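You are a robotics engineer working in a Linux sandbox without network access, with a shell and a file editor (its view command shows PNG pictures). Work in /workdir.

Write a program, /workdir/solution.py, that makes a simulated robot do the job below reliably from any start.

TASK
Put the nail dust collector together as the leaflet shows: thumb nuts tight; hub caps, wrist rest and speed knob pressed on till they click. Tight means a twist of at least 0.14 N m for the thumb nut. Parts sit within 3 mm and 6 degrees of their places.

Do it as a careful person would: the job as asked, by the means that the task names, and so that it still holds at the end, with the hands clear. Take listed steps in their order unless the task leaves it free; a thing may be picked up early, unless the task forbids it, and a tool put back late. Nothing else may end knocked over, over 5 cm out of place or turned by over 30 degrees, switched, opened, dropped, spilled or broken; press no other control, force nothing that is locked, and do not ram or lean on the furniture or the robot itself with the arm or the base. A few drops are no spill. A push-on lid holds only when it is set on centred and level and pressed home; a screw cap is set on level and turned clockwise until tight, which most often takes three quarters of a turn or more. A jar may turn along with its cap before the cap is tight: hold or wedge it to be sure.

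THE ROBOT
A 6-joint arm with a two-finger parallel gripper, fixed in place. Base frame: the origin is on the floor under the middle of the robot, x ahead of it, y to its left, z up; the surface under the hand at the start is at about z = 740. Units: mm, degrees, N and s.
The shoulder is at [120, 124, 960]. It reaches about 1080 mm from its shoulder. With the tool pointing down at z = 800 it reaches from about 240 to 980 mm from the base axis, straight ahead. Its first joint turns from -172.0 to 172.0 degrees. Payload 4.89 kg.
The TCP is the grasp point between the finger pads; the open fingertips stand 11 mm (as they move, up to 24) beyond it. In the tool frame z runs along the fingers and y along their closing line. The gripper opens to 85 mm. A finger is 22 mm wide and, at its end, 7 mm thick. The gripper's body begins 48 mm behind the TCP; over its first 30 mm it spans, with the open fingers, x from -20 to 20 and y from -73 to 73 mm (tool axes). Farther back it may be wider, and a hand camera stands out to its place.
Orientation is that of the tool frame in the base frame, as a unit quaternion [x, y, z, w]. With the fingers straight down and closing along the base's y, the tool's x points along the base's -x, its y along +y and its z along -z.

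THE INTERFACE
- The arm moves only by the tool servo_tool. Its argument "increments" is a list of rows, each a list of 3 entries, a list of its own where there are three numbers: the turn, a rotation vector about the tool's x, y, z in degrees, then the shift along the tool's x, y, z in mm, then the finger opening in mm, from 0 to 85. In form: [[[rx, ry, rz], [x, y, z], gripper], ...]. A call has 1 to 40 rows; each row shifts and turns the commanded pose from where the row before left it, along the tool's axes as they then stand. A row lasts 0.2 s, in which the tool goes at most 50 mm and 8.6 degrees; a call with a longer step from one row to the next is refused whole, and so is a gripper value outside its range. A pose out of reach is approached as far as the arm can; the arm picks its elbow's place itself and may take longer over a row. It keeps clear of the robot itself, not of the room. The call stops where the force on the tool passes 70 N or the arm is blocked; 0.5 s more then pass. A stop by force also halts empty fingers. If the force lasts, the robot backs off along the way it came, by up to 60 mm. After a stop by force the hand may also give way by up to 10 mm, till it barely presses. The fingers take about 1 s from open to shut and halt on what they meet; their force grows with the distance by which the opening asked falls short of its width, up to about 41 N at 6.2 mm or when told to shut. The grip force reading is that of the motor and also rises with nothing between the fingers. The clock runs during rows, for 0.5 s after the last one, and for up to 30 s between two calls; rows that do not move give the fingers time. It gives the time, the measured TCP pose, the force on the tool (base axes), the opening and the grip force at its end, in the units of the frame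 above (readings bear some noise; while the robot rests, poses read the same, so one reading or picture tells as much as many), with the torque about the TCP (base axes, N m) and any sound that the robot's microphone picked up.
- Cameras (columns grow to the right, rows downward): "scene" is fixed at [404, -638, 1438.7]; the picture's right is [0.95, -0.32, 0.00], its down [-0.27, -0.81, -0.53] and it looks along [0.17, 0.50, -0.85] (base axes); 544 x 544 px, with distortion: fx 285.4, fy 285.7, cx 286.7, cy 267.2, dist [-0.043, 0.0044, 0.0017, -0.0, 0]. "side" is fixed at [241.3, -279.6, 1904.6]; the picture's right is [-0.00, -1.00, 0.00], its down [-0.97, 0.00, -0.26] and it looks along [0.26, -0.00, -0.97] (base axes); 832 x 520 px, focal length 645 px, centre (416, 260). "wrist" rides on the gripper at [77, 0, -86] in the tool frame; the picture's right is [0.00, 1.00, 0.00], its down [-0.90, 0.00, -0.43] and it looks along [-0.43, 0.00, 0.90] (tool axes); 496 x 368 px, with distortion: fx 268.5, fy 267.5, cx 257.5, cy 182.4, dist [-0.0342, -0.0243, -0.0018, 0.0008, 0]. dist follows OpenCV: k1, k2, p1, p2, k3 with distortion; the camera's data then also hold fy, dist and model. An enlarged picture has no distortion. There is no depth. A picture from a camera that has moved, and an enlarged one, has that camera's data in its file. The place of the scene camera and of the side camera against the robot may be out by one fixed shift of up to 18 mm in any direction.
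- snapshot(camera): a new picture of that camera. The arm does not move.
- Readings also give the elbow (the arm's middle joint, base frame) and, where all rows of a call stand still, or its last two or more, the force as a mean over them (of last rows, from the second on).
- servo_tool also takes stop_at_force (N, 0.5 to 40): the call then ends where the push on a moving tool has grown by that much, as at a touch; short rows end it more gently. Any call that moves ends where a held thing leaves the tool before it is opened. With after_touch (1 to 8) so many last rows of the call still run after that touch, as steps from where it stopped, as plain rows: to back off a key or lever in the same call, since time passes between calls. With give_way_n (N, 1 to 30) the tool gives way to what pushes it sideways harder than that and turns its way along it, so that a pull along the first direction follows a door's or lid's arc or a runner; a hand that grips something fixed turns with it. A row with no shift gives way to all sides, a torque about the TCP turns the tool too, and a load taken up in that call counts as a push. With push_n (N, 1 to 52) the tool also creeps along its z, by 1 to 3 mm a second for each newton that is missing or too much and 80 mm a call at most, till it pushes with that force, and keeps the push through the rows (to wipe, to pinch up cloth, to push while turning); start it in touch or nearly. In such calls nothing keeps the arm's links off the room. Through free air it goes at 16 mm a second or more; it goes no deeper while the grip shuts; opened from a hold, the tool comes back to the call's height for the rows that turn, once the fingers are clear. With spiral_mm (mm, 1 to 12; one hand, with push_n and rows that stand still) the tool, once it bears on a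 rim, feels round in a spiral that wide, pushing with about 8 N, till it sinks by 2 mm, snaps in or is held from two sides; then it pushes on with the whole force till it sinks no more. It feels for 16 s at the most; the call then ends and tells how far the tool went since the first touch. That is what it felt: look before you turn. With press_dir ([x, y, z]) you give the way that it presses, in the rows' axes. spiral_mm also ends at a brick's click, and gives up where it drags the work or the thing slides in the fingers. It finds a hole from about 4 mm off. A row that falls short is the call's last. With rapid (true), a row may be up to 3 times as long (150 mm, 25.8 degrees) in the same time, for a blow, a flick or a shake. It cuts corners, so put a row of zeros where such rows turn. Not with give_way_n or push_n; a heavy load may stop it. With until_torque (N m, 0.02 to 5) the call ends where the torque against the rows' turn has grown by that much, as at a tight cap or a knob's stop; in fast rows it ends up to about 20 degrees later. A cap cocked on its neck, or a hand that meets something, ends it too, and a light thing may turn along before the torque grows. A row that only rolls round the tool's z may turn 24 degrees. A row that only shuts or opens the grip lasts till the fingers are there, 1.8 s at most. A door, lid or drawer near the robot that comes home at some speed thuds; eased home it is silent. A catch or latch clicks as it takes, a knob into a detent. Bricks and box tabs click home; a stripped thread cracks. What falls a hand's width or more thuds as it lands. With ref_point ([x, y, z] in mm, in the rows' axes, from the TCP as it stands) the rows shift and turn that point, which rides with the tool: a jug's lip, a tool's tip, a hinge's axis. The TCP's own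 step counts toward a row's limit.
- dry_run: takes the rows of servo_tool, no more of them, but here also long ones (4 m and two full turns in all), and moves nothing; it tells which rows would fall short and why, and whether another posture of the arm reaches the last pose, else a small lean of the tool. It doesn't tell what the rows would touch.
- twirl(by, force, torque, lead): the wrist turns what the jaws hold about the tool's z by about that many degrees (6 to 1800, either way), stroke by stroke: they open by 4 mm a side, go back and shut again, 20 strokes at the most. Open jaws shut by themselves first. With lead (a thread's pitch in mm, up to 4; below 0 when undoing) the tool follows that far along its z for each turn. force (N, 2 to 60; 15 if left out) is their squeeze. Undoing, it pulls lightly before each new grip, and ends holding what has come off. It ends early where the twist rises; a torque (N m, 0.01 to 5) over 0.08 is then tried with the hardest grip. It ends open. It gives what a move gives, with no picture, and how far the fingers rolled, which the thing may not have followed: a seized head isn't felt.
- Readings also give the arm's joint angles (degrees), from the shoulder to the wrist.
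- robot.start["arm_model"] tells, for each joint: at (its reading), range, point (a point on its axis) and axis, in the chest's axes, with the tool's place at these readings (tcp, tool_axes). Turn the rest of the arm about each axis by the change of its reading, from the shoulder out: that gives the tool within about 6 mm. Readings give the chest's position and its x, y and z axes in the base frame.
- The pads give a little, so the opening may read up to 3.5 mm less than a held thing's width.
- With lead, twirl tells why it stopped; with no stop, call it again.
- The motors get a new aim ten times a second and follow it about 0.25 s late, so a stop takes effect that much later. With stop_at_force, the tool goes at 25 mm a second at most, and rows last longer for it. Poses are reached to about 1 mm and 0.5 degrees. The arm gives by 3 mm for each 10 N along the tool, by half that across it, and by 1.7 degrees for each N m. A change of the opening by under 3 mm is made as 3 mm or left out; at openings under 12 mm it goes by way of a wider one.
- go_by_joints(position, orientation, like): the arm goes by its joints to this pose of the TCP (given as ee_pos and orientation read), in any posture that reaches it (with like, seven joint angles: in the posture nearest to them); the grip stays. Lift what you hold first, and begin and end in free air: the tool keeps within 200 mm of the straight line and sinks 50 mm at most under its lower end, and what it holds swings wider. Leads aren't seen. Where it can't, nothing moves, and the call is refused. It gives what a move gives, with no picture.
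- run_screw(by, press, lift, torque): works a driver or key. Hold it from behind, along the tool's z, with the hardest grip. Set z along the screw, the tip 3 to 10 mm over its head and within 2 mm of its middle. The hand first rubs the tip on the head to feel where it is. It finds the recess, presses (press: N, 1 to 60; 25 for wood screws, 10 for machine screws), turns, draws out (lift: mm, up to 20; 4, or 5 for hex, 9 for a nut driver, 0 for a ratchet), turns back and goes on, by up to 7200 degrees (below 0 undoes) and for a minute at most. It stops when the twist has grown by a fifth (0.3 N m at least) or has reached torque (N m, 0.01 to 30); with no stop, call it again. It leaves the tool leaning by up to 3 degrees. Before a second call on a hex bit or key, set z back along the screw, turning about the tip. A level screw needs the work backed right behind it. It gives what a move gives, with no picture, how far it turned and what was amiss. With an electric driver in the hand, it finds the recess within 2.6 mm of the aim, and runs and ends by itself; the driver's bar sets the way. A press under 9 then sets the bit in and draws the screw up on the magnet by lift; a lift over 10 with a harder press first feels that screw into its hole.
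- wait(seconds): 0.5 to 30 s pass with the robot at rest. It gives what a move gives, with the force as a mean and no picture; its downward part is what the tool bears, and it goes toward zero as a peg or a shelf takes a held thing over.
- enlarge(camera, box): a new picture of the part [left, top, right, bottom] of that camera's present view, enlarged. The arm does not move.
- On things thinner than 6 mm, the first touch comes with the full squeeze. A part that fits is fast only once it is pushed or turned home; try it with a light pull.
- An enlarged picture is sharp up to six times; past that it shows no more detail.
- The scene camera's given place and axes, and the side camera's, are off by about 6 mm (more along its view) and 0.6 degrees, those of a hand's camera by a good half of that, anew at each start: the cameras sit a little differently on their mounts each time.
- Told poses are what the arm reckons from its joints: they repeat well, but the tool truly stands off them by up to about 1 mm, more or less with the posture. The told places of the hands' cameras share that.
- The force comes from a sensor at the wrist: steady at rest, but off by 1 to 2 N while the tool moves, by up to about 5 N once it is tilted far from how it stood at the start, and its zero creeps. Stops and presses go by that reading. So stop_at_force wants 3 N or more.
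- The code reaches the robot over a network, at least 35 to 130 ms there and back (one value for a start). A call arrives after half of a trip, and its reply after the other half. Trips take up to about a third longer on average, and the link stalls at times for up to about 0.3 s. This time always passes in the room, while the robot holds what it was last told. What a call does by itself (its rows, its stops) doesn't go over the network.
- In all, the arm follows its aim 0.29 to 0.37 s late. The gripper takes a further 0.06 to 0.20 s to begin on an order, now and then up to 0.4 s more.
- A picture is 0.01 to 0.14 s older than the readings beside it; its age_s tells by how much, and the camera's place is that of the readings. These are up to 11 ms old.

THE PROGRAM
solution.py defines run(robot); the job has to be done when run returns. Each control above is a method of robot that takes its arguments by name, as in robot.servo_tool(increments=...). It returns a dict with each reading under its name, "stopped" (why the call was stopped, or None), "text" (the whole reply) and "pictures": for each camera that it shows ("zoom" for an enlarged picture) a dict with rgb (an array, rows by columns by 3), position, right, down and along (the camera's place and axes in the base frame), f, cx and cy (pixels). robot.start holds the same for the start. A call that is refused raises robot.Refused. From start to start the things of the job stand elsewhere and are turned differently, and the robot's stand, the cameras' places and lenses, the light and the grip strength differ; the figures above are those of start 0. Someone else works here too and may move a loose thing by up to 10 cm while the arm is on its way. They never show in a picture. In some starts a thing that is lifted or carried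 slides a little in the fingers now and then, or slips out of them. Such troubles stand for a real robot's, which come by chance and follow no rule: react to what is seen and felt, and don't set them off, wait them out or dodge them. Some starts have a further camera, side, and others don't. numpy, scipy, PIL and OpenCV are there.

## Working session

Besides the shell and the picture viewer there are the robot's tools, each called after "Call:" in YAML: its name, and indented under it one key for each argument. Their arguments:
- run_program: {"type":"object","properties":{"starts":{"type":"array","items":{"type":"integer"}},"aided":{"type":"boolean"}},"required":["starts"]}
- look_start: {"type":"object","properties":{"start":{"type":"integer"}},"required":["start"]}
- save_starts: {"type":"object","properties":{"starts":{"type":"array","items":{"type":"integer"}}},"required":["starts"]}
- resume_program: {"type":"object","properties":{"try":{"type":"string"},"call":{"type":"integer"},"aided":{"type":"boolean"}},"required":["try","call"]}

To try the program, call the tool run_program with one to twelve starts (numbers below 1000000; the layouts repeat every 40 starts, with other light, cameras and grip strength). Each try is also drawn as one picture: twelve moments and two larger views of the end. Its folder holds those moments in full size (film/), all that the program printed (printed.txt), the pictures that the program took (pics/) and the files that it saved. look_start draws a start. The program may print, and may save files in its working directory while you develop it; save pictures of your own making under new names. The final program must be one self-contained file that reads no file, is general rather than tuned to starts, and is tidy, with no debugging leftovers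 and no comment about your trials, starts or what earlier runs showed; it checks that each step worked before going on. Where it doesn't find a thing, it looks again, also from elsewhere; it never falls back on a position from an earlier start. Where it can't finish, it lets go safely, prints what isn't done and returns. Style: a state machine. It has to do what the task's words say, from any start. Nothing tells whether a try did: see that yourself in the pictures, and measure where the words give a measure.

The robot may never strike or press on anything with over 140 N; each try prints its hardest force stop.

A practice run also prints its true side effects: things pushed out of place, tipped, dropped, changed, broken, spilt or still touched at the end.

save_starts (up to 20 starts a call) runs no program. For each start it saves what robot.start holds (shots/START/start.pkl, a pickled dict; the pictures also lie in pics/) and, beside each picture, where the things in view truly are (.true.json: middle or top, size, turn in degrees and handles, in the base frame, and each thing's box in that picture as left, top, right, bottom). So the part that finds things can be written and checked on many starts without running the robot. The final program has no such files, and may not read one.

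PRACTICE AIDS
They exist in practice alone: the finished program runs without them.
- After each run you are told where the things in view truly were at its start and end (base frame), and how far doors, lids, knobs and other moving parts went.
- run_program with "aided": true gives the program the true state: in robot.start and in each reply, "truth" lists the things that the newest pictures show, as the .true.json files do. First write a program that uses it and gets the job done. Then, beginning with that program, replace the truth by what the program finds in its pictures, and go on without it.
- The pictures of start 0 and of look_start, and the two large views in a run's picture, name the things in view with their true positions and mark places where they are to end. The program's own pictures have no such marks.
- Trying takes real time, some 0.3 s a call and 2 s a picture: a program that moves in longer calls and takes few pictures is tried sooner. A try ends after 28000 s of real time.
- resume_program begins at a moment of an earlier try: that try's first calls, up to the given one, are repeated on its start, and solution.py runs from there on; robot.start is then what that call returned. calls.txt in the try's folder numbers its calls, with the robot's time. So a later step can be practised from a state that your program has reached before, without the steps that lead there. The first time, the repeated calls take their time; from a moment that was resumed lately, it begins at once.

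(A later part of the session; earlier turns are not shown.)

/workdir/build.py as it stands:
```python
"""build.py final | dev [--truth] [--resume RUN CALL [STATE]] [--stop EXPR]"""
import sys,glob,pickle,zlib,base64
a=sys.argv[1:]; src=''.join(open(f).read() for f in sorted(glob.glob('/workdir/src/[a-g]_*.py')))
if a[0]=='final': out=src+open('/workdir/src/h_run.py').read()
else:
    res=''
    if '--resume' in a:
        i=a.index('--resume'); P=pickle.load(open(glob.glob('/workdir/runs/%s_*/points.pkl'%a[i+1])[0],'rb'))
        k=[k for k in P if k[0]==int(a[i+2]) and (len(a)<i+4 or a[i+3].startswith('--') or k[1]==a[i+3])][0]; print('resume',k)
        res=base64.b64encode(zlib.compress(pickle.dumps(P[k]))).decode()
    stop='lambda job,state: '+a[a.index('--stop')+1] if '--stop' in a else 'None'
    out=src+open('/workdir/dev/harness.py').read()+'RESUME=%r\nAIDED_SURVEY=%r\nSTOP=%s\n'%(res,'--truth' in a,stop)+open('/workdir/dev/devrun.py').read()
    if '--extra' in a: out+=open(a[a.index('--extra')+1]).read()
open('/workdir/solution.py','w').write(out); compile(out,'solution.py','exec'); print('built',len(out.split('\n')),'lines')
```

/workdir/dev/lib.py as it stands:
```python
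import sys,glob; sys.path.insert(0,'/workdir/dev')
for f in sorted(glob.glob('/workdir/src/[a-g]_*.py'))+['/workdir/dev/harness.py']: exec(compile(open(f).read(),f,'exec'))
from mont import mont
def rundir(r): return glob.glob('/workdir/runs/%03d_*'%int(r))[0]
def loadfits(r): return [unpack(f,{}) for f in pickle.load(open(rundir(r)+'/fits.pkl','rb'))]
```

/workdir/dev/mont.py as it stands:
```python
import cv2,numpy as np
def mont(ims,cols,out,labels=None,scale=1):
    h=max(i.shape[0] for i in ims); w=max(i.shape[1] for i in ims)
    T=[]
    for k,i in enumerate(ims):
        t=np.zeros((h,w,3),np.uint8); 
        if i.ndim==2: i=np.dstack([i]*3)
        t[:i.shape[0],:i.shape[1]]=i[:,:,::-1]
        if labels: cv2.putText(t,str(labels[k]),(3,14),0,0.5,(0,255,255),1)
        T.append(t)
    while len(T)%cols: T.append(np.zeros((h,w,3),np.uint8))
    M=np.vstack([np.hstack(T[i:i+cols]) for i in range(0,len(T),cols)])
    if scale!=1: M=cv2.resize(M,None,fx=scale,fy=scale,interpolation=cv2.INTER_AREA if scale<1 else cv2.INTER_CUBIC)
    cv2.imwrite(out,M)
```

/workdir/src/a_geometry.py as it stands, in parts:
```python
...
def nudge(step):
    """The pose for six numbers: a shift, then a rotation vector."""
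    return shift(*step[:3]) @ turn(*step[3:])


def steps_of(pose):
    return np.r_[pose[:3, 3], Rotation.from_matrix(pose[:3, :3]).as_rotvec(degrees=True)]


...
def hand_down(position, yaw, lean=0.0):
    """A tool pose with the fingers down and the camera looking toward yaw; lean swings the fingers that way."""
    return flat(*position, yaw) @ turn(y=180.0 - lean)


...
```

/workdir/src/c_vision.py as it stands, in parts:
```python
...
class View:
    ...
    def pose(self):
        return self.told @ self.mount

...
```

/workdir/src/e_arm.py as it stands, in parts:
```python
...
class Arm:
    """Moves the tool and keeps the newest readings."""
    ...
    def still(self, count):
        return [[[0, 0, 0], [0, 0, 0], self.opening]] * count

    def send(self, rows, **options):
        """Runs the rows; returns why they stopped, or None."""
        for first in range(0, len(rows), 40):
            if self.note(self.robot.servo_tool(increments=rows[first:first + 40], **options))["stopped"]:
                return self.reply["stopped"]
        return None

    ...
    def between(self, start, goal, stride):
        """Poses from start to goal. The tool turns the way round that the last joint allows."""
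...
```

Call:
run_program:
  starts: [12,19,33,32]
  aided: true

```text
start 12: the program ran to its end; ended at 424 s after 130 calls; force stops 0; side effects: none; picture: runs/011_start12/film.png
truly, at the start (base frame, mm): dust collector base middle [618.0, -242.0, 794.0], turned -76.0 degrees; fan motor middle [397.0, -432.0, 766.0], turned 164.0 degrees; fan rotor middle [457.0, -577.0, 749.0], turned -101.0 degrees; fan motor middle [421.0, -259.0, 766.0], turned 86.0 degrees; fan rotor middle [490.0, -470.0, 749.0], turned -163.0 degrees; fan duct middle [756.0, 78.0, 781.0], turned 110.0 degrees; pleated filter middle [549.0, 22.0, 751.0], turned -71.0 degrees; grille middle [748.0, -573.0, 748.0], turned -92.0 degrees; hub cap middle [370.0, -66.0, 746.0], turned 166.0 degrees; hub cap middle [625.0, -449.0, 746.0], turned -159.0 degrees; thumb nut middle [791.0, -79.0, 746.0], turned -18.0 degrees; thumb nut middle [687.0, -411.0, 746.0], turned -87.0 degrees; thumb nut middle [472.0, -180.0, 746.0], turned 57.0 degrees; thumb nut middle [471.0, -394.0, 746.0], turned 8.0 degrees; wrist rest middle [429.0, -18.0, 767.0], turned -87.0 degrees; speed knob middle [542.0, -659.0, 748.0], turned -168.0 degrees
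truly, at the end (base frame, mm): dust collector base middle [618.0, -242.0, 794.0], turned -76.0 degrees; fan motor middle [397.0, -432.0, 766.0], turned 164.0 degrees; fan rotor middle [457.0, -577.0, 749.0], turned -101.0 degrees; fan motor middle [421.0, -259.0, 766.0], turned 86.0 degrees; fan rotor middle [490.0, -470.0, 749.0], turned -163.0 degrees; fan duct middle [644.0, -235.0, 793.0], turned 104.0 degrees; pleated filter middle [549.0, 22.0, 751.0], turned -71.0 degrees; grille middle [648.0, -239.0, 865.0], turned -77.0 degrees; hub cap middle [370.0, -66.0, 746.0], turned 166.0 degrees; hub cap middle [625.0, -449.0, 746.0], turned -159.0 degrees; thumb nut middle [791.0, -79.0, 746.0], turned -18.0 degrees; thumb nut middle [687.0, -411.0, 746.0], turned -87.0 degrees; thumb nut middle [702.0, -333.0, 843.0], turned 38.0 degrees; thumb nut middle [471.0, -394.0, 746.0], turned 8.0 degrees; wrist rest middle [552.0, -233.0, 801.0], turned -76.0 degrees; speed knob middle [580.0, -342.0, 782.0], turned -137.0 degrees
 q=0.84 moved [ 0.4  0.3 -0.   0.  -0.   0.3] err [0.8 0.2 0.1] yaw 0.2 truetilt 0 0.30s
#105 insert speed knob t=371 real=270 
   #107 servo_tool {'stop_at_force': 5} z=816.7 F=[-0.5, -1.1, 0.2] T=[0.14, -0.08, 0.04] gap=26.1 stop= {}
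      settle [ 0.32  0.03 -0.1   0.05 -0.08 -0.04]
   #108 servo_tool {'stop_at_force': 5} z=802.7 F=[-0.4, -0.8, 1.0] T=[0.08, -0.09, 0.04] gap=26.1 stop=row 13: TOUCH {}
#108 press speed knob t=378 real=274 height 1.1
   #109 servo_tool {'push_n': 30, 'spiral_mm': 3} z=800.0 F=[-0.3, -1.6, -1.9] T=[0.11, -0.16, 0.06] gap=26.1 stop=row 10: it sank and bears again, or is held from two sides {'the tool went since the first touch': [-1.1, 0.5, -2.5], 'heard': 'snap'}
#109 release speed knob t=384 real=282 height -1.6
#111 check wrist rest t=386 real=284 
#111 choose wrist rest t=386 real=284 
#111 locate wrist rest t=386 real=284 
   fit13 wrist rest (429.5 -18.6 740.0 yaw -87.4 tilt 0.0) q=0.60 moved [ 0.6  0.5 -0.  -0.   0.  -0.4] err [ 0.5 -0.6 -0. ] yaw -0.4 truetilt 0 0.06s
#113 pick wrist rest t=390 real=286 
      settle [ 0.07 -0.55 -0.23 -0.16 -0.17 -0.04]
   #116 servo_tool {'stop_at_force': 6} z=801.5 F=[-0.4, -0.8, 0.5] T=[0.1, -0.08, 0.04] gap=62.8 stop= {}
#118 carry wrist rest t=402 real=294 
#119 align wrist rest t=405 real=297 
   fit14 wrist rest (553.9 -232.1 863.9 yaw -76.1 tilt 0.7) q=1.00 moved [-0.1  0.3 -1.3  0.  -0.3 -0.1] err [-0.2 -0.8 -1.1] yaw -0.1 truetilt 0 0.10s
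   fit15 base (617.8 -241.6 740.1 yaw -75.7 tilt 0.0) q=1.00 moved [-0.4 -1.   0.  -0.   0.   0. ] err [-0.2  0.4  0.1] yaw 0.3 truetilt 0 0.26s
#121 insert wrist rest t=405 real=298 
   #123 servo_tool {'stop_at_force': 5} z=853.3 F=[-1.8, -0.9, -0.1] T=[0.11, -0.1, 0.07] gap=44.9 stop= {}
      settle [-0.42 -0.37  0.19  0.02  0.03  0.2 ]
      settle [-0.42 -0.37  0.29  0.18  0.05  0.2 ]
      settle [ 0.18 -0.32  0.19 -0.3  -0.01 -0.37]
      settle [ 0.16 -0.22 -0.01  0.18  0.05  0.2 ]
   #127 servo_tool {'stop_at_force': 5} z=842.6 F=[-1.1, -2.0, 1.9] T=[0.16, -0.18, -0.03] gap=44.9 stop=row 11: TOUCH {}
#127 press wrist rest t=416 real=310 height 5.6
   #128 servo_tool {'push_n': 30, 'spiral_mm': 3} z=835.7 F=[-0.5, -2.1, 3.2] T=[0.4, -0.02, -0.17] gap=44.9 stop=row 10: it sank and bears again, or is held from two sides {'the tool went since the first touch': [-0.2, -0.2, -4.8], 'heard': 'snap'}
#128 release wrist rest t=420 real=315 height -1.3
#130 check  t=424 real=318 
#130 choose  t=424 real=318 
#130 finish  t=424 real=318

start 19: the program ran to its end; ended at 429 s after 141 calls; force stops 0; side effects: none; picture: runs/011_start19/film.png
truly, at the start (base frame, mm): dust collector base middle [568.0, -327.0, 794.0], turned -91.0 degrees; fan motor middle [363.0, -416.0, 766.0], turned -55.0 degrees; fan rotor middle [494.0, -527.0, 749.0], turned -138.0 degrees; fan motor middle [383.0, -550.0, 766.0], turned -111.0 degrees; fan rotor middle [455.0, -727.0, 749.0], turned -61.0 degrees; fan duct middle [674.0, 60.0, 781.0], turned 119.0 degrees; pleated filter middle [514.0, -51.0, 751.0], turned 90.0 degrees; grille middle [646.0, -694.0, 748.0], turned -82.0 degrees; hub cap middle [709.0, -411.0, 746.0], turned -65.0 degrees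; hub cap middle [433.0, -647.0, 746.0], turned 49.0 degrees; thumb nut middle [434.0, -297.0, 746.0], turned -47.0 degrees; thumb nut middle [641.0, -153.0, 746.0], turned -158.0 degrees; thumb nut middle [699.0, -474.0, 746.0], turned -49.0 degrees; thumb nut middle [707.0, -331.0, 746.0], turned -118.0 degrees; wrist rest middle [374.0, -153.0, 767.0], turned -149.0 degrees; speed knob middle [408.0, -483.0, 748.0], turned 27.0 degrees
truly, at the end (base frame, mm): dust collector base middle [568.0, -326.0, 794.0], turned -91.0 degrees; fan motor middle [363.0, -416.0, 766.0], turned -55.0 degrees; fan rotor middle [494.0, -527.0, 749.0], turned -138.0 degrees; fan motor middle [383.0, -550.0, 766.0], turned -111.0 degrees; fan rotor middle [455.0, -727.0, 749.0], turned -61.0 degrees; fan duct middle [596.0, -326.0, 794.0], turned 89.0 degrees; pleated filter middle [514.0, -51.0, 751.0], turned 90.0 degrees; grille middle [600.0, -329.0, 857.0], turned -93.0 degrees; hub cap middle [709.0, -411.0, 746.0], turned -65.0 degrees; hub cap middle [433.0, -647.0, 746.0], turned 49.0 degrees; thumb nut middle [626.0, -436.0, 844.0], turned 32.0 degrees; thumb nut middle [641.0, -153.0, 746.0], turned -158.0 degrees; thumb nut middle [699.0, -474.0, 746.0], turned -49.0 degrees; thumb nut middle [707.0, -331.0, 746.0], turned -118.0 degrees; wrist rest middle [508.0, -301.0, 801.0], turned -91.0 degrees; speed knob middle [506.0, -414.0, 782.0], turned 73.0 degrees
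.31 -0.66 -0.02  0.27  0.23  0.08]
      settle [-0.53  0.13 -0.43 -0.12 -0.18  0.08]
      settle [-0.19  0.78  0.47  0.27  0.23  0.08]
      settle [ 0.46  0.03  0.48 -0.12 -0.18  0.08]
   #116 servo_tool {'stop_at_force': 5} z=810.5 F=[1.5, 0.0, 0.3] T=[-0.06, -0.02, -0.02] gap=25.8 stop=row 7: TOUCH {}
#116 press speed knob t=376 real=276 height 8.4
   #117 servo_tool {'push_n': 30, 'spiral_mm': 3} z=800.4 F=[0.8, -0.6, -1.2] T=[0.05, -0.01, 0.02] gap=25.8 stop=row 10: it sank and bears again, or is held from two sides {'the tool went since the first touch': [0.7, 0.1, -2.7], 'heard': 'snap'}
#117 release speed knob t=383 real=284 height -1.7
#119 check wrist rest t=386 real=286 
#119 choose wrist rest t=386 real=286 
#119 locate wrist rest t=386 real=286 
   fit13 wrist rest (375.2 -151.6 740.0 yaw -149.0 tilt 0.0) q=0.91 moved [-1.7 -0.6 -0.   0.  -0.  -0. ] err [ 1.2  1.4 -0. ] yaw -0.0 truetilt 0 0.07s
#121 pick wrist rest t=390 real=288 
      settle [ 0.12 -0.39  0.07  0.02  0.36 -0.35]
      settle [-0.13  0.62 -0.03  0.06 -0.22  0.15]
      settle [-0.15 -0.32  0.17  0.06 -0.22  0.15]
   #126 servo_tool {'stop_at_force': 6} z=800.6 F=[-0.3, -0.4, 0.7] T=[0.02, -0.04, -0.01] gap=62.9 stop= {}
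#128 carry wrist rest t=403 real=297 
#129 align wrist rest t=407 real=299 
   fit14 wrist rest (508.9 -298.0 864.9 yaw -91.0 tilt 0.3) q=0.76 moved [-0.4  0.4 -0.1 -0.  -0.1 -0.4] err [ 0.8  2.1 -0.1] yaw -0.0 truetilt 0 0.06s
   fit15 base (568.1 -325.3 740.0 yaw -90.9 tilt 0.0) q=1.00 moved [-0.  -0.8  0.   0.  -0.  -0.1] err [0.1 1.7 0. ] yaw 0.1 truetilt 0 0.16s
#131 insert wrist rest t=407 real=301 
   #133 servo_tool {'stop_at_force': 5} z=851.5 F=[-0.1, -0.5, -0.2] T=[0.07, 0.0, -0.01] gap=44.9 stop= {}
      settle [ 0.5   0.34  0.58 -0.12 -0.1   0.32]
      settle [-0.32 -0.25 -0.71  0.04  0.22 -0.16]
      settle [-0.51 -0.15  0.09  0.04  0.22 -0.16]
      settle [ 0.5   0.44  0.29 -0.13 -0.26 -0.08]
   #138 servo_tool {'stop_at_force': 5} z=845.5 F=[0.3, -0.5, -0.6] T=[0.01, -0.03, -0.04] gap=44.9 stop=row 7: TOUCH {}
#138 press wrist rest t=418 real=310 height 10.6
   #139 servo_tool {'push_n': 30, 'spiral_mm': 3} z=835.1 F=[-1.4, -1.3, -1.4] T=[-0.03, 0.06, -0.02] gap=44.9 stop=row 10: it sank and bears again, or is held from two sides {'the tool went since the first touch': [0.3, 0.6, -1.1], 'heard': 'snap'}
#139 release wrist rest t=425 real=319 height 0.2
#141 check  t=429 real=323 
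#141 choose  t=429 real=323 
#141 finish  t=429 real=323

start 33: the program ran to its end; ended at 432 s after 131 calls; force stops 0; side effects: none; picture: runs/011_start33/film.png
truly, at the start (base frame, mm): dust collector base middle [510.0, -386.0, 794.0], turned -90.0 degrees; fan motor middle [499.0, -183.0, 766.0], turned -48.0 degrees; fan rotor middle [493.0, -604.0, 749.0], turned -91.0 degrees; fan motor middle [363.0, -518.0, 766.0], turned 43.0 degrees; fan rotor middle [437.0, -739.0, 749.0], turned 36.0 degrees; fan duct middle [731.0, -37.0, 781.0], turned 6.0 degrees; pleated filter middle [510.0, -22.0, 751.0], turned -77.0 degrees; grille middle [628.0, -652.0, 748.0], turned -88.0 degrees; hub cap middle [613.0, -225.0, 746.0], turned 119.0 degrees; hub cap middle [448.0, -207.0, 746.0], turned 178.0 degrees; thumb nut middle [728.0, -600.0, 746.0], turned -18.0 degrees; thumb nut middle [729.0, -173.0, 746.0], turned -60.0 degrees; thumb nut middle [647.0, -299.0, 746.0], turned -17.0 degrees; thumb nut middle [532.0, -743.0, 746.0], turned 50.0 degrees; wrist rest middle [402.0, -79.0, 767.0], turned -89.0 degrees; speed knob middle [365.0, -613.0, 748.0], turned 0.0 degrees
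truly, at the end (base frame, mm): dust collector base middle [510.0, -386.0, 794.0], turned -90.0 degrees; fan motor middle [499.0, -183.0, 766.0], turned -48.0 degrees; fan rotor middle [493.0, -604.0, 749.0], turned -91.0 degrees; fan motor middle [363.0, -518.0, 766.0], turned 43.0 degrees; fan rotor middle [437.0, -739.0, 749.0], turned 36.0 degrees; fan duct middle [537.0, -385.0, 793.0], turned -89.0 degrees; pleated filter middle [510.0, -22.0, 751.0], turned -77.0 degrees; grille middle [540.0, -390.0, 865.0], turned -91.0 degrees; hub cap middle [613.0, -225.0, 746.0], turned 119.0 degrees; hub cap middle [448.0, -207.0, 746.0], turned 178.0 degrees; thumb nut middle [728.0, -600.0, 746.0], turned -18.0 degrees; thumb nut middle [729.0, -173.0, 746.0], turned -60.0 degrees; thumb nut middle [570.0, -494.0, 843.0], turned -65.0 degrees; thumb nut middle [532.0, -743.0, 746.0], turned 50.0 degrees; wrist rest middle [449.0, -361.0, 801.0], turned -89.0 degrees; speed knob middle [449.0, -474.0, 782.0], turned 45.0 degrees
.6 tilt 0.0) q=0.76 moved [-1.1 -0.2 -0.   0.  -0.  -0. ] err [-1.   1.4 -0.4] yaw 0.4 truetilt 0 0.26s
#106 insert speed knob t=380 real=279 
   #108 servo_tool {'stop_at_force': 5} z=816.3 F=[0.6, -0.3, 0.6] T=[0.09, 0.09, 0.01] gap=25.9 stop= {}
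      settle [ 0.57 -0.9  -0.3  -0.15  0.16  0.09]
      settle [-0.24 -0.21 -0.39 -0.15  0.16  0.09]
   #110 servo_tool {'stop_at_force': 5} z=810.6 F=[0.2, -0.6, 0.7] T=[0.07, 0.06, 0.01] gap=25.9 stop=row 7: TOUCH {}
#110 press speed knob t=388 real=284 height 8.6
   #111 servo_tool {'push_n': 30, 'spiral_mm': 3} z=797.9 F=[-0.9, -0.1, 2.9] T=[0.14, 0.02, 0.01] gap=25.9 stop=row 10: it sank and bears again, or is held from two sides {'the tool went since the first touch': [-0.4, -0.3, -12.9], 'heard': 'snap'}
#111 release speed knob t=391 real=290 height -4.1
#113 check wrist rest t=395 real=292 
#113 choose wrist rest t=395 real=292 
#113 locate wrist rest t=395 real=292 
   fit13 wrist rest (401.8 -79.3 740.0 yaw -89.3 tilt 0.0) q=0.50 moved [ 0.3 -0.2 -0.   0.   0.  -0.3] err [-0.2 -0.3 -0. ] yaw -0.3 truetilt 0 0.07s
#115 pick wrist rest t=399 real=295 
      settle [-0.18 -0.1   0.37 -0.08  0.08  0.16]
   #118 servo_tool {'stop_at_force': 6} z=801.0 F=[0.2, -0.3, 0.8] T=[0.06, 0.0, 0.0] gap=62.8 stop= {}
#120 carry wrist rest t=410 real=301 
#121 align wrist rest t=415 real=304 
   fit14 wrist rest (448.1 -360.4 863.4 yaw -89.8 tilt 0.1) q=0.70 moved [ 0.5 -1.  -0.4  0.  -0.1 -0.5] err [-0.9 -1.3 -0.6] yaw -0.8 truetilt 0 0.07s
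   fit15 base (508.3 -385.3 739.6 yaw -89.5 tilt 0.0) q=1.00 moved [ 0.6 -0.7  0.  -0.  -0.   0.1] err [-1.7  0.7 -0.4] yaw 0.5 truetilt 0 0.14s
#123 insert wrist rest t=415 real=306 
   #125 servo_tool {'stop_at_force': 5} z=851.5 F=[0.0, 0.1, 0.3] T=[-0.01, 0.0, 0.01] gap=44.9 stop= {}
      settle [ 0.37  0.05  0.54  0.42 -0.11  0.23]
      settle [-0.53  0.04  0.54 -0.31 -0.2   0.31]
      settle [ 0.07 -0.25 -0.86  0.01  0.13 -0.26]
   #128 servo_tool {'stop_at_force': 5} z=846.1 F=[0.0, -1.3, 1.1] T=[0.18, 0.06, 0.03] gap=44.9 stop=row 6: TOUCH {}
#128 press wrist rest t=424 real=314 height 10.7
   #129 servo_tool {'push_n': 30, 'spiral_mm': 3} z=834.7 F=[0.3, 0.0, 1.4] T=[-0.03, 0.11, 0.05] gap=44.9 stop=row 10: it sank and bears again, or is held from two sides {'the tool went since the first touch': [-0.3, -0.2, -10.9], 'heard': 'snap'}
#129 release wrist rest t=427 real=319 height -0.7
#131 check  t=432 real=323 
#131 choose  t=432 real=323 
#131 finish  t=432 real=323

start 32: the program ran to its end; ended at 454 s after 133 calls; force stops 0; side effects: none; picture: runs/011_start32/film.png
truly, at the start (base frame, mm): dust collector base middle [557.0, -323.0, 794.0], turned -85.0 degrees; fan motor middle [408.0, -193.0, 766.0], turned -124.0 degrees; fan rotor middle [528.0, -564.0, 749.0], turned -1.0 degrees; fan motor middle [418.0, -425.0, 766.0], turned 34.0 degrees; fan rotor middle [501.0, -675.0, 749.0], turned -158.0 degrees; fan duct middle [778.0, 17.0, 781.0], turned 13.0 degrees; pleated filter middle [565.0, -36.0, 751.0], turned -85.0 degrees; grille middle [689.0, -590.0, 748.0], turned -91.0 degrees; hub cap middle [699.0, -380.0, 746.0], turned 70.0 degrees; hub cap middle [395.0, -539.0, 746.0], turned -132.0 degrees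; thumb nut middle [680.0, -99.0, 746.0], turned -82.0 degrees; thumb nut middle [711.0, -288.0, 746.0], turned 19.0 degrees; thumb nut middle [686.0, -144.0, 746.0], turned 180.0 degrees; thumb nut middle [797.0, -533.0, 746.0], turned -65.0 degrees; wrist rest middle [398.0, -56.0, 767.0], turned -91.0 degrees; speed knob middle [463.0, -484.0, 748.0], turned -179.0 degrees
truly, at the end (base frame, mm): dust collector base middle [557.0, -320.0, 794.0], turned -81.0 degrees; fan motor middle [408.0, -193.0, 766.0], turned -124.0 degrees; fan rotor middle [528.0, -564.0, 749.0], turned -1.0 degrees; fan motor middle [418.0, -425.0, 766.0], turned 34.0 degrees; fan rotor middle [501.0, -675.0, 749.0], turned -158.0 degrees; fan duct middle [583.0, -316.0, 793.0], turned -82.0 degrees; pleated filter middle [565.0, -36.0, 751.0], turned -85.0 degrees; grille middle [588.0, -318.0, 859.0], turned -83.0 degrees; hub cap middle [699.0, -380.0, 746.0], turned 70.0 degrees; hub cap middle [395.0, -539.0, 746.0], turned -132.0 degrees; thumb nut middle [631.0, -419.0, 843.0], turned 78.0 degrees; thumb nut middle [711.0, -288.0, 746.0], turned 19.0 degrees; thumb nut middle [686.0, -144.0, 746.0], turned 180.0 degrees; thumb nut middle [797.0, -533.0, 746.0], turned -65.0 degrees; wrist rest middle [492.0, -305.0, 802.0], turned -81.0 degrees; speed knob middle [510.0, -417.0, 782.0], turned 133.0 degrees
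tilt 0 0.41s
#104 insert speed knob t=379 real=278 
   #106 servo_tool {'stop_at_force': 5} z=817.3 F=[-0.7, 0.7, 0.0] T=[-0.11, -0.08, 0.0] gap=24.9 stop= {}
      settle [-0.41  0.03  0.49 -0.29 -0.32  0.04]
      settle [-0.73  0.03 -0.7   0.31  0.25  0.04]
      settle [ 0.73  0.1   0.3  -0.29 -0.32 -0.43]
      settle [-0.63  0.07 -1.    0.31  0.25  0.04]
   #111 servo_tool {'stop_at_force': 5} z=805.6 F=[-1.7, -0.8, -0.2] T=[0.03, -0.03, -0.01] gap=24.9 stop=row 11: TOUCH {}
#111 press speed knob t=389 real=287 height 3.8
   #112 servo_tool {'push_n': 30, 'spiral_mm': 3} z=801.6 F=[-0.5, -0.2, 1.1] T=[-0.02, -0.14, -0.04] gap=24.9 stop=row 10: it sank and bears again, or is held from two sides {'the tool went since the first touch': [0.3, -0.1, -1.4], 'heard': 'snap'}
#112 release speed knob t=396 real=298 height -0.2
#114 check wrist rest t=399 real=299 
#114 choose wrist rest t=399 real=299 
#114 locate wrist rest t=399 real=299 
   fit13 wrist rest (397.4 -57.1 740.0 yaw -91.2 tilt 0.0) q=0.83 moved [ 1.1 -0.6 -0.   0.   0.  -0.2] err [-0.6 -1.1 -0. ] yaw -0.2 truetilt 0 0.06s
#116 pick wrist rest t=404 real=302 
      settle [ 0.08 -0.68  0.07  0.    0.16  0.03]
      settle [ 0.19  0.32  0.27 -0.17 -0.32  0.03]
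      settle [0.1  0.32 0.27 0.   0.16 0.03]
   #121 servo_tool {'stop_at_force': 6} z=801.2 F=[-0.7, -0.3, 0.7] T=[0.04, -0.1, -0.01] gap=63.6 stop= {}
#123 carry wrist rest t=418 real=309 
#124 align wrist rest t=424 real=313 
   fit14 wrist rest (495.6 -303.6 861.4 yaw -85.0 tilt 0.2) q=0.97 moved [-0.2 -0.4 -0.9 -0.   0.   0.1] err [-0.5  0.3 -0.6] yaw -0.0 truetilt 0 0.11s
   fit15 base (557.8 -322.6 740.0 yaw -84.6 tilt 0.0) q=1.00 moved [-0.5 -0.5  0.  -0.  -0.   0.5] err [-0.2  0.4 -0. ] yaw 0.4 truetilt 0 0.16s
#126 insert wrist rest t=424 real=315 
   #128 servo_tool {'stop_at_force': 5} z=853.2 F=[-0.6, -0.8, -0.6] T=[0.1, -0.07, -0.01] gap=44.8 stop= {}
      settle [-1.33  0.05  0.68  0.24 -0.07 -0.39]
      settle [-0.31 -0.06  0.18 -0.17 -0.01  0.18]
   #130 servo_tool {'stop_at_force': 5} z=846.1 F=[0.9, -1.4, -1.2] T=[-0.04, -0.06, -0.06] gap=44.8 stop=row 7: TOUCH {}
#130 press wrist rest t=432 real=322 height 9.6
   #131 servo_tool {'push_n': 30, 'spiral_mm': 3} z=837.6 F=[-1.8, -7.0, 4.8] T=[-0.39, -0.56, -0.23] gap=45.2 stop= {'the tool went since the first touch': [-2.7, -0.4, 0.5]}
#131 release wrist rest t=450 real=351 height 1.1
#133 check  t=454 real=354 
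#133 choose  t=454 real=354 
#133 finish  t=454 real=354
```

```bash
cd /workdir && for s in 12 19 33 32; do echo == $s; awk '/locate grille/,/locate speed/' runs/011_start$s/printed.txt | grep -v -e "^#.* \(choose\|check\|locate\|align\|insert\|carry\) " -e "settle" -e TEXT | cut -c1-200; done; sed -i 's/def rundir(r): .*/def rundir(r): r=str(r).split(":"); return glob.glob("\/workdir\/runs\/%03d_start%s"%(int(r[0]),r[1] if len(r)>1 else "*"))[0]/' dev/lib.py
```

```text
== 12
   fit4 grille (748.1 -573.1 740.0 yaw -91.9 tilt 0.0) q=0.81 moved [ 0.1  0.1 -0.  -0.  -0.   0.1] err [ 0.1 -0.1 -0. ] yaw 0.1 truetilt 0 0.04s
#47 pick grille t=88 real=50 
   #54 servo_tool {'stop_at_force': 6} z=769.2 F=[-0.1, 0.2, 0.3] T=[-0.04, -0.03, 0.01] gap=28.1 stop= {}
   fit5 grille (642.3 -235.9 894.7 yaw -76.0 tilt 0.3) q=0.83 moved [ 0.  -0.8 -0.3 -0.1 -0.  -0.4] err [ 0.2  0.1 -0.3] yaw -0.0 truetilt 0 0.05s
   fit6 base (618.4 -241.5 740.1 yaw -76.0 tilt 0.0) q=0.83 moved [-0.1  0.  -0.  -0.   0.  -0.2] err [0.4 0.5 0.1] yaw -0.0 truetilt 0 0.09s
   #61 servo_tool {'stop_at_force': 5} z=881.9 F=[-0.3, -0.1, -1.0] T=[0.01, -0.04, 0.02] gap=12.1 stop= {}
   #66 servo_tool {'stop_at_force': 5} z=864.4 F=[-0.1, -0.3, -0.7] T=[-0.02, -0.02, 0.03] gap=12.1 stop=row 15: TOUCH {}
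#66 release grille t=120 real=68 height -0.2
   fit7 thumb nut (472.1 -179.1 740.0 yaw 57.0 tilt 0.0) q=0.87 moved [ 0.8  0.4 -0.  -0.  -0.  -0. ] err [0.1 0.9 0.5] yaw 0.0 truetilt 0 0.05s
#70 pick thumb nut t=129 real=73 
   #73 servo_tool {'stop_at_force': 6} z=767.0 F=[-0.2, -0.3, 0.2] T=[0.05, -0.04, 0.01] gap=38.2 stop= {}
   fit8 thumb nut (701.8 -332.4 877.0 yaw 58.9 tilt 0.3) q=0.90 moved [ 0.5  0.2 -0.6  0.2  0.1  0. ] err [ 0.8  0.6 -0.4] yaw 0.0 truetilt 0 0.04s
   fit9 base (618.4 -241.5 740.1 yaw -76.0 tilt 0.0) q=0.00 moved [ 0.  0.  0.  0.  0. -0.] err [0.4 0.5 0.1] yaw -0.0 truetilt 0 0.03s
   #80 servo_tool {'stop_at_force': 5} z=880.5 F=[-0.4, -0.2, 0.3] T=[0.03, -0.08, 0.01] gap=19.9 stop= {}
   #82 servo_tool {'stop_at_force': 5} z=869.9 F=[-0.8, 0.1, 0.2] T=[0.04, -0.13, 0.02] gap=19.9 stop=row 10: TOUCH {}
#82 _screw thumb nut t=150 real=88 
     NUT [([702.0, -333.0, 849.0], 59.0, 0, [843.0, 856.0])]
   #84 twirl {'by': 180, 'force': 20, 'torque': 0.2, 'lead': 1} z=869.4 F=[-0.3, -0.3, 0.0] T=[0.03, -0.05, 0.02] gap=30.8 stop= {'fingers rolled': 180.0, 'strokes': 2}
t 159.1 139.7
     NUT [([702.0, -333.0, 849.0], -121.0, 0, [842.0, 855.0])]
   #86 twirl {'by': 360, 'force': 20, 'torque': 0.2, 'lead': 1} z=868.9 F=[-0.2, -0.6, 0.3] T=[0.08, -0.04, 0.01] gap=29.6 stop= {'fingers rolled': 360.0, 'strokes': 3}
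t 188.1 139.8
     NUT [([702.0, -333.0, 848.0], -121.0, 0, [841.0, 854.0])]
   #88 twirl {'by': 720, 'force': 20, 'torque': 0.2, 'lead': 1} z=868.5 F=[0.0, -0.3, 0.1] T=[0.05, -0.02, 0.01] gap=29.6 stop= {'fingers rolled': 720.0, 'strokes': 5}
t 238.5 139.8
     NUT [([702.0, -333.0, 846.0], -122.0, 0, [840.0, 853.0])]
   #90 twirl {'by': 1080, 'force': 20, 'torque': 0.2, 'lead': 1} z=867.0 F=[-0.4, -0.7, 0.1] T=[0.09, -0.07, 0.03] gap=30.8 stop= {'fingers rolled': 910.0, 'strokes': 6}
t 300.0 150.0
     NUT [([702.0, -333.0, 844.0], 47.0, 0, [838.0, 851.0])]
   #92 twirl {'by': 720, 'force': 20, 'torque': 0.2, 'lead': 1} z=865.4 F=[-0.6, -0.6, -0.2] T=[0.08, -0.11, 0.03] gap=29.6 stop= {'fingers rolled': 720.0, 'strokes': 5}
t 350.4 149.8
     NUT [([702.0, -333.0, 843.0], 47.0, 0, [836.0, 849.0])]
#93 release thumb nut t=350 real=253 height -0.3
== 19
   fit4 grille (645.6 -693.3 740.0 yaw -82.1 tilt 0.0) q=0.75 moved [-0.7 -0.3 -0.  -0.   0.  -0.1] err [-0.4  0.7 -0. ] yaw -0.1 truetilt 0 0.07s
#46 pick grille t=89 real=49 
   #53 servo_tool {'stop_at_force': 6} z=768.8 F=[-0.2, -0.2, 0.3] T=[0.0, -0.02, 0.01] gap=27.9 stop= {}
   fit5 grille (597.8 -327.8 893.9 yaw -90.6 tilt 0.1) q=0.58 moved [ 2.7  0.2 -0.  -0.1 -0.1  0.3] err [-0.2 -2.8  3.9] yaw 0.4 truetilt 0 0.07s
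   fit6 base (568.6 -325.6 740.0 yaw -90.7 tilt 0.0) q=0.84 moved [ 0.2 -0.1 -0.  -0.   0.   0.2] err [0.6 1.4 0. ] yaw 0.3 truetilt 0 0.13s
   #60 servo_tool {'stop_at_force': 5} z=881.0 F=[-0.3, 0.2, -0.8] T=[-0.05, -0.05, -0.02] gap=11.9 stop= {}
   #65 servo_tool {'stop_at_force': 5} z=880.4 F=[0.2, -0.7, 0.6] T=[0.19, -0.03, -0.03] gap=11.9 stop=row 3: TOUCH {}
   #66 servo_tool {'push_n': 10, 'spiral_mm': 4} z=867.2 F=[0.0, -1.0, -0.1] T=[0.06, -0.09, 0.0] gap=11.9 stop=row 10: it sank and bears again, or is held from two sides {'the tool went since the fir
#66 release grille t=123 real=71 height 3.3
   fit7 thumb nut (434.4 -296.4 740.0 yaw -47.0 tilt 0.0) q=0.72 moved [-0.2  0.7 -0.  -0.   0.   0. ] err [0.4 0.6 0.5] yaw 0.0 truetilt 0 0.04s
#70 pick thumb nut t=129 real=74 
   #73 servo_tool {'stop_at_force': 6} z=766.6 F=[0.0, -0.1, 0.3] T=[0.01, 0.01, -0.01] gap=38.4 stop= {}
   fit8 thumb nut (626.2 -434.0 877.8 yaw -45.6 tilt 0.1) q=0.82 moved [-0.8 -0.2 -0.5  0.1 -0.1 -0. ] err [ 0.2  1.  -0.6] yaw 0.0 truetilt 0 0.04s
   fit9 base (569.1 -326.0 740.0 yaw -90.8 tilt 0.0) q=0.95 moved [ 0.4  0.5  0.   0.   0.  -0.1] err [1.1 1.  0. ] yaw 0.2 truetilt 0 0.12s
   #80 servo_tool {'stop_at_force': 5} z=879.2 F=[-0.2, -0.1, -0.4] T=[0.0, -0.03, 0.0] gap=19.0 stop= {}
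   #85 servo_tool {'stop_at_force': 5} z=873.9 F=[-1.0, -0.1, 1.0] T=[-0.01, -0.01, -0.01] gap=19.0 stop=row 7: TOUCH {}
#85 _screw thumb nut t=152 real=92 
     NUT [([627.0, -437.0, 854.0], -45.0, 0, [847.0, 860.0])]
   #87 twirl {'by': 180, 'force': 20, 'torque': 0.2, 'lead': 1} z=873.9 F=[0.0, 0.0, -0.4] T=[-0.02, 0.02, -0.01] gap=29.6 stop= {'fingers rolled': 180.0, 'strokes': 2}
t 168.9 100.9
     NUT [([626.0, -436.0, 849.0], 138.0, 0, [842.0, 855.0])]
   #89 twirl {'by': 360, 'force': 20, 'torque': 0.2, 'lead': 1} z=873.3 F=[-0.1, -0.2, 0.1] T=[0.0, 0.0, -0.01] gap=29.2 stop= {'fingers rolled': 360.0, 'strokes': 3}
t 196.5 100.2
     NUT [([626.0, -436.0, 848.0], 138.0, 0, [841.0, 854.0])]
   #91 twirl {'by': 720, 'force': 20, 'torque': 0.2, 'lead': 1} z=871.3 F=[-0.2, 0.0, 0.1] T=[-0.04, -0.04, -0.03] gap=29.2 stop= {'fingers rolled': 720.0, 'strokes': 5}
t 248.7 100.4
     NUT [([626.0, -436.0, 846.0], 137.0, 0, [840.0, 853.0])]
   #93 twirl {'by': 1080, 'force': 20, 'torque': 0.2, 'lead': 1} z=868.9 F=[0.0, 0.0, 0.4] T=[-0.02, 0.03, -0.01] gap=29.2 stop= {'fingers rolled': 950.0, 'strokes': 6}
t 311.1 150.7
     NUT [([626.0, -436.0, 844.0], -94.0, 0, [838.0, 851.0])]
   #95 twirl {'by': 720, 'force': 20, 'torque': 0.2, 'lead': 1} z=868.4 F=[-0.4, -0.2, 0.2] T=[0.03, -0.05, 0.0] gap=29.6 stop=the twist at the wrist rose to the torque asked for {'fingers rolled': 24
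t 345.8 -11.2
     NUT [([626.0, -436.0, 844.0], 20.0, 0, [837.0, 850.0])]
#96 release thumb nut t=346 real=253 height 3.3
== 33
   fit4 grille (627.8 -652.0 740.0 yaw -87.6 tilt 0.0) q=0.70 moved [-0.  -0.2 -0.   0.  -0.   0.4] err [-0.2  0.  -0. ] yaw 0.4 truetilt 0 0.06s
#48 pick grille t=95 real=53 
   #52 servo_tool {'stop_at_force': 6} z=768.6 F=[0.3, -0.7, 0.0] T=[0.13, 0.04, 0.01] gap=28.1 stop= {}
   fit5 grille (535.0 -383.3 892.5 yaw -89.3 tilt 0.3) q=0.80 moved [-1.1 -1.  -0.4 -0.  -0.1  0.4] err [-1.   0.8 -0.5] yaw -0.3 truetilt 0 0.04s
   fit6 base (509.5 -385.1 739.6 yaw -89.7 tilt 0.0) q=0.96 moved [-0.1  0.6 -0.  -0.  -0.   0. ] err [-0.5  0.9 -0.4] yaw 0.3 truetilt 0 0.08s
   #59 servo_tool {'stop_at_force': 5} z=880.8 F=[-0.3, -0.5, -1.1] T=[0.09, -0.05, 0.02] gap=12.0 stop= {}
   #64 servo_tool {'stop_at_force': 5} z=863.4 F=[0.3, -0.7, 0.5] T=[0.12, 0.1, 0.02] gap=12.0 stop=row 14: TOUCH {}
#64 release grille t=124 real=69 height -0.7
   fit7 thumb nut (646.5 -298.3 740.0 yaw -17.0 tilt 0.0) q=0.66 moved [-0.7  0.6 -0.  -0.   0.   0. ] err [-0.5  0.7  0.5] yaw 0.0 truetilt 0 0.03s
#68 pick thumb nut t=131 real=73 
   #71 servo_tool {'stop_at_force': 6} z=767.1 F=[0.6, -0.9, 0.4] T=[0.14, 0.08, 0.02] gap=38.4 stop= {}
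   fit8 thumb nut (568.6 -492.3 876.0 yaw -30.1 tilt 0.1) q=0.69 moved [-0.8  1.1 -0.5 -0.  -0.1  0. ] err [-0.4  1.7 -0.5] yaw 0.0 truetilt 0 0.04s
   fit9 base (509.3 -385.8 739.6 yaw -89.6 tilt 0.0) q=0.88 moved [ 0.7 -0.2 -0.  -0.  -0.   0.1] err [-0.7  0.2 -0.4] yaw 0.4 truetilt 0 0.12s
   #78 servo_tool {'stop_at_force': 5} z=879.2 F=[0.3, -1.2, 0.0] T=[0.19, 0.05, 0.03] gap=19.9 stop= {}
   #81 servo_tool {'stop_at_force': 5} z=873.7 F=[0.1, -0.3, 0.3] T=[0.1, -0.01, 0.03] gap=19.9 stop=row 8: TOUCH {}
#81 _screw thumb nut t=154 real=88 
     NUT [([569.0, -495.0, 853.0], -30.0, 0, [847.0, 860.0])]
   #83 twirl {'by': 180, 'force': 20, 'torque': 0.2, 'lead': 1} z=874.0 F=[-0.1, -0.5, 0.3] T=[0.08, -0.02, -0.01] gap=30.4 stop= {'fingers rolled': 180.0, 'strokes': 2}
t 169.8 122.1
     NUT [([569.0, -495.0, 849.0], 144.0, 0, [842.0, 855.0])]
   #85 twirl {'by': 360, 'force': 20, 'torque': 0.2, 'lead': 1} z=872.9 F=[-0.1, -1.1, 0.1] T=[0.19, -0.01, -0.01] gap=29.5 stop= {'fingers rolled': 360.0, 'strokes': 3}
t 197.8 121.9
     NUT [([569.0, -495.0, 848.0], 140.0, 0, [841.0, 854.0])]
   #87 twirl {'by': 720, 'force': 20, 'torque': 0.2, 'lead': 1} z=871.8 F=[0.1, -0.6, 0.3] T=[0.1, 0.01, 0.03] gap=29.5 stop= {'fingers rolled': 720.0, 'strokes': 5}
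t 247.7 121.7
     NUT [([569.0, -495.0, 846.0], 139.0, 0, [840.0, 853.0])]
   #89 twirl {'by': 1080, 'force': 20, 'torque': 0.2, 'lead': 1} z=871.3 F=[0.1, -1.1, 0.1] T=[0.16, 0.03, 0.01] gap=29.5 stop= {'fingers rolled': 930.0, 'strokes': 6}
t 308.4 151.4
     NUT [([569.0, -494.0, 844.0], -71.0, 0, [838.0, 851.0])]
   #91 twirl {'by': 720, 'force': 20, 'torque': 0.2, 'lead': 1} z=869.7 F=[0.1, -0.7, 0.3] T=[0.15, 0.05, 0.02] gap=29.5 stop= {'fingers rolled': 720.0, 'strokes': 5}
t 358.8 151.6
     NUT [([570.0, -494.0, 843.0], -70.0, 0, [836.0, 849.0])]
#92 release thumb nut t=359 real=263 height 4.1
== 32
   fit4 grille (688.9 -590.6 740.0 yaw -91.5 tilt 0.0) q=0.89 moved [ 0.6 -0.1 -0.  -0.  -0.  -0.5] err [-0.1 -0.6 -0. ] yaw -0.5 truetilt 0 0.06s
#49 pick grille t=101 real=58 
   #53 servo_tool {'stop_at_force': 6} z=769.2 F=[-1.1, 0.5, 0.0] T=[-0.08, -0.14, 0.01] gap=27.9 stop= {}
   fit5 grille (583.9 -319.4 893.2 yaw -84.9 tilt 0.1) q=0.76 moved [-0.5  0.3 -0.   0.  -0.1 -0.1] err [-0.1  0.6  0.2] yaw 0.1 truetilt 0 0.04s
   fit6 base (558.4 -323.2 740.0 yaw -85.1 tilt 0.0) q=0.80 moved [ 0.3  1.  -0.  -0.  -0.  -0.1] err [ 0.4  0.8 -0. ] yaw -0.1 truetilt 0 0.12s
   #60 servo_tool {'stop_at_force': 5} z=881.0 F=[-1.0, 0.1, -0.3] T=[-0.03, -0.14, 0.0] gap=12.0 stop= {}
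   #65 servo_tool {'stop_at_force': 5} z=863.6 F=[-0.3, 0.0, -0.5] T=[-0.05, -0.04, 0.02] gap=12.0 stop=row 15: TOUCH {}
#65 release grille t=129 real=74 height -0.6
   fit7 thumb nut (680.5 -98.6 740.0 yaw -82.0 tilt 0.0) q=0.81 moved [-0.3  0.5 -0.  -0.  -0.  -0. ] err [0.5 0.4 0.5] yaw 0.0 truetilt 0 0.04s
#69 pick thumb nut t=135 real=77 
   #73 servo_tool {'stop_at_force': 6} z=768.5 F=[-0.8, -0.9, -0.2] T=[0.12, -0.1, 0.0] gap=38.4 stop= {}
   fit8 thumb nut (625.3 -426.4 877.8 yaw -114.9 tilt 0.3) q=0.83 moved [-0.  -0.7 -0.6  0.1  0.1 -0. ] err [ 0.3  0.6 -0.7] yaw 0.0 truetilt 0 0.05s
   fit9 base (558.4 -323.4 740.0 yaw -85.1 tilt 0.0) q=0.91 moved [ 0.2 -0.  -0.  -0.  -0.   0. ] err [ 0.4  0.6 -0. ] yaw -0.1 truetilt 0 0.12s
   #80 servo_tool {'stop_at_force': 5} z=881.0 F=[-1.0, -0.1, 0.3] T=[-0.01, -0.14, 0.0] gap=19.6 stop= {}
   #81 servo_tool {'stop_at_force': 5} z=875.1 F=[-0.4, -0.1, 0.4] T=[0.05, 0.01, 0.0] gap=19.6 stop=row 8: TOUCH {}
#81 _screw thumb nut t=157 real=93 
     NUT [([626.0, -428.0, 853.0], -115.0, 0, [847.0, 860.0])]
   #83 twirl {'by': 180, 'force': 20, 'torque': 0.2, 'lead': 1} z=875.1 F=[-0.6, -0.3, 0.6] T=[0.05, -0.08, -0.01] gap=30.4 stop= {'fingers rolled': 180.0, 'strokes': 2}
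t 172.8 104.8
     NUT [([626.0, -427.0, 849.0], 70.0, 0, [842.0, 855.0])]
   #85 twirl {'by': 360, 'force': 20, 'torque': 0.2, 'lead': 1} z=874.8 F=[-0.8, 0.2, 0.1] T=[-0.03, -0.1, -0.01] gap=29.6 stop= {'fingers rolled': 360.0, 'strokes': 3}
t 200.2 105.1
     NUT [([626.0, -427.0, 848.0], 70.0, 0, [841.0, 854.0])]
   #87 twirl {'by': 720, 'force': 20, 'torque': 0.2, 'lead': 1} z=873.0 F=[0.1, -0.1, 0.2] T=[0.01, 0.03, -0.01] gap=29.6 stop= {'fingers rolled': 720.0, 'strokes': 5}
t 249.8 105.1
     NUT [([626.0, -427.0, 846.0], 70.0, 0, [840.0, 853.0])]
   #89 twirl {'by': 1080, 'force': 20, 'torque': 0.2, 'lead': 1} z=870.9 F=[-0.2, -0.1, -0.4] T=[0.0, -0.02, 0.0] gap=29.3 stop= {'fingers rolled': 950.0, 'strokes': 6}
t 311.1 155.2
     NUT [([626.0, -427.0, 844.0], -158.0, 0, [838.0, 851.0])]
   #91 twirl {'by': 720, 'force': 20, 'torque': 0.2, 'lead': 1} z=870.9 F=[-0.1, -0.2, 0.9] T=[0.03, 0.0, 0.0] gap=29.6 stop=the twist at the wrist rose to the torque asked for {'fingers rolled': 506.
t 358.1 79.9
     NUT [([626.0, -427.0, 843.0], 71.0, 0, [837.0, 850.0])]
#92 release thumb nut t=358 real=262 height 3.8
```

```bash
cd /workdir && cat > tmp/x2.py <<'E'

def run(robot):
    arm=Arm(robot); C=[arm.pose.copy()]
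    def do(tag,rows,rest=0):
        R=[[list(map(float,r[3:])),list(map(float,r[:3])),85.] for r in rows]+arm.still(rest)
        for r in rows: C[0]=C[0]@nudge(r)
        arm.send(R); print(tag,'meas-cmd',steps_of(inv(C[0])@arm.pose).round(2))
    def to(goal,rest=1):
        P=arm.between(C[0],goal,30); do('go',[steps_of(inv(a)@b) for a,b in zip([C[0],*P],P)],rest)
    G=hand_down((620,-300,930),-20)
    to(G); do('still',[[0]*6]*3)
    for i in range(8): do('x+0.2',[[0.2,0,0,0,0,0]])
    for i in range(8): do('x-0.2',[[-0.2,0,0,0,0,0]])
    for i in range(6): do('ry+0.1',[[0,0,0,0,0.1,0]])
    for i in range(3): do('z down 6 in 1.5 steps',[[0,0,1.5,0,0,0]]*4)
    for i in range(3): do('z up/down 5',[[0,0,-5,0,0,0],[0,0,5,0,0,0]])
    for i in range(6): do('z up/down 5, x+0.2',[[0,0,-5,0,0,0],[0.2,0,5,0,0,0]])
    for i in range(6): do('wiggle',[[3,3,-5,2,2,2],steps_of(inv(nudge([3,3,-5,2,2,2])))+[0,0.2,0,0,0,0]],1)
    for p,y in (((700,-200,900),30),((500,-400,900),-90),((650,-350,880),0),((620,-300,930),-20)): to(hand_down(p,y)); do('down',[[0,0,5,0,0,0]]*4,1); do('slow',[[0,0,1.5,0,0,0]]*6,1)
E
python3 build.py dev --truth --extra tmp/x2.py
```

```text
built 1056 lines
```

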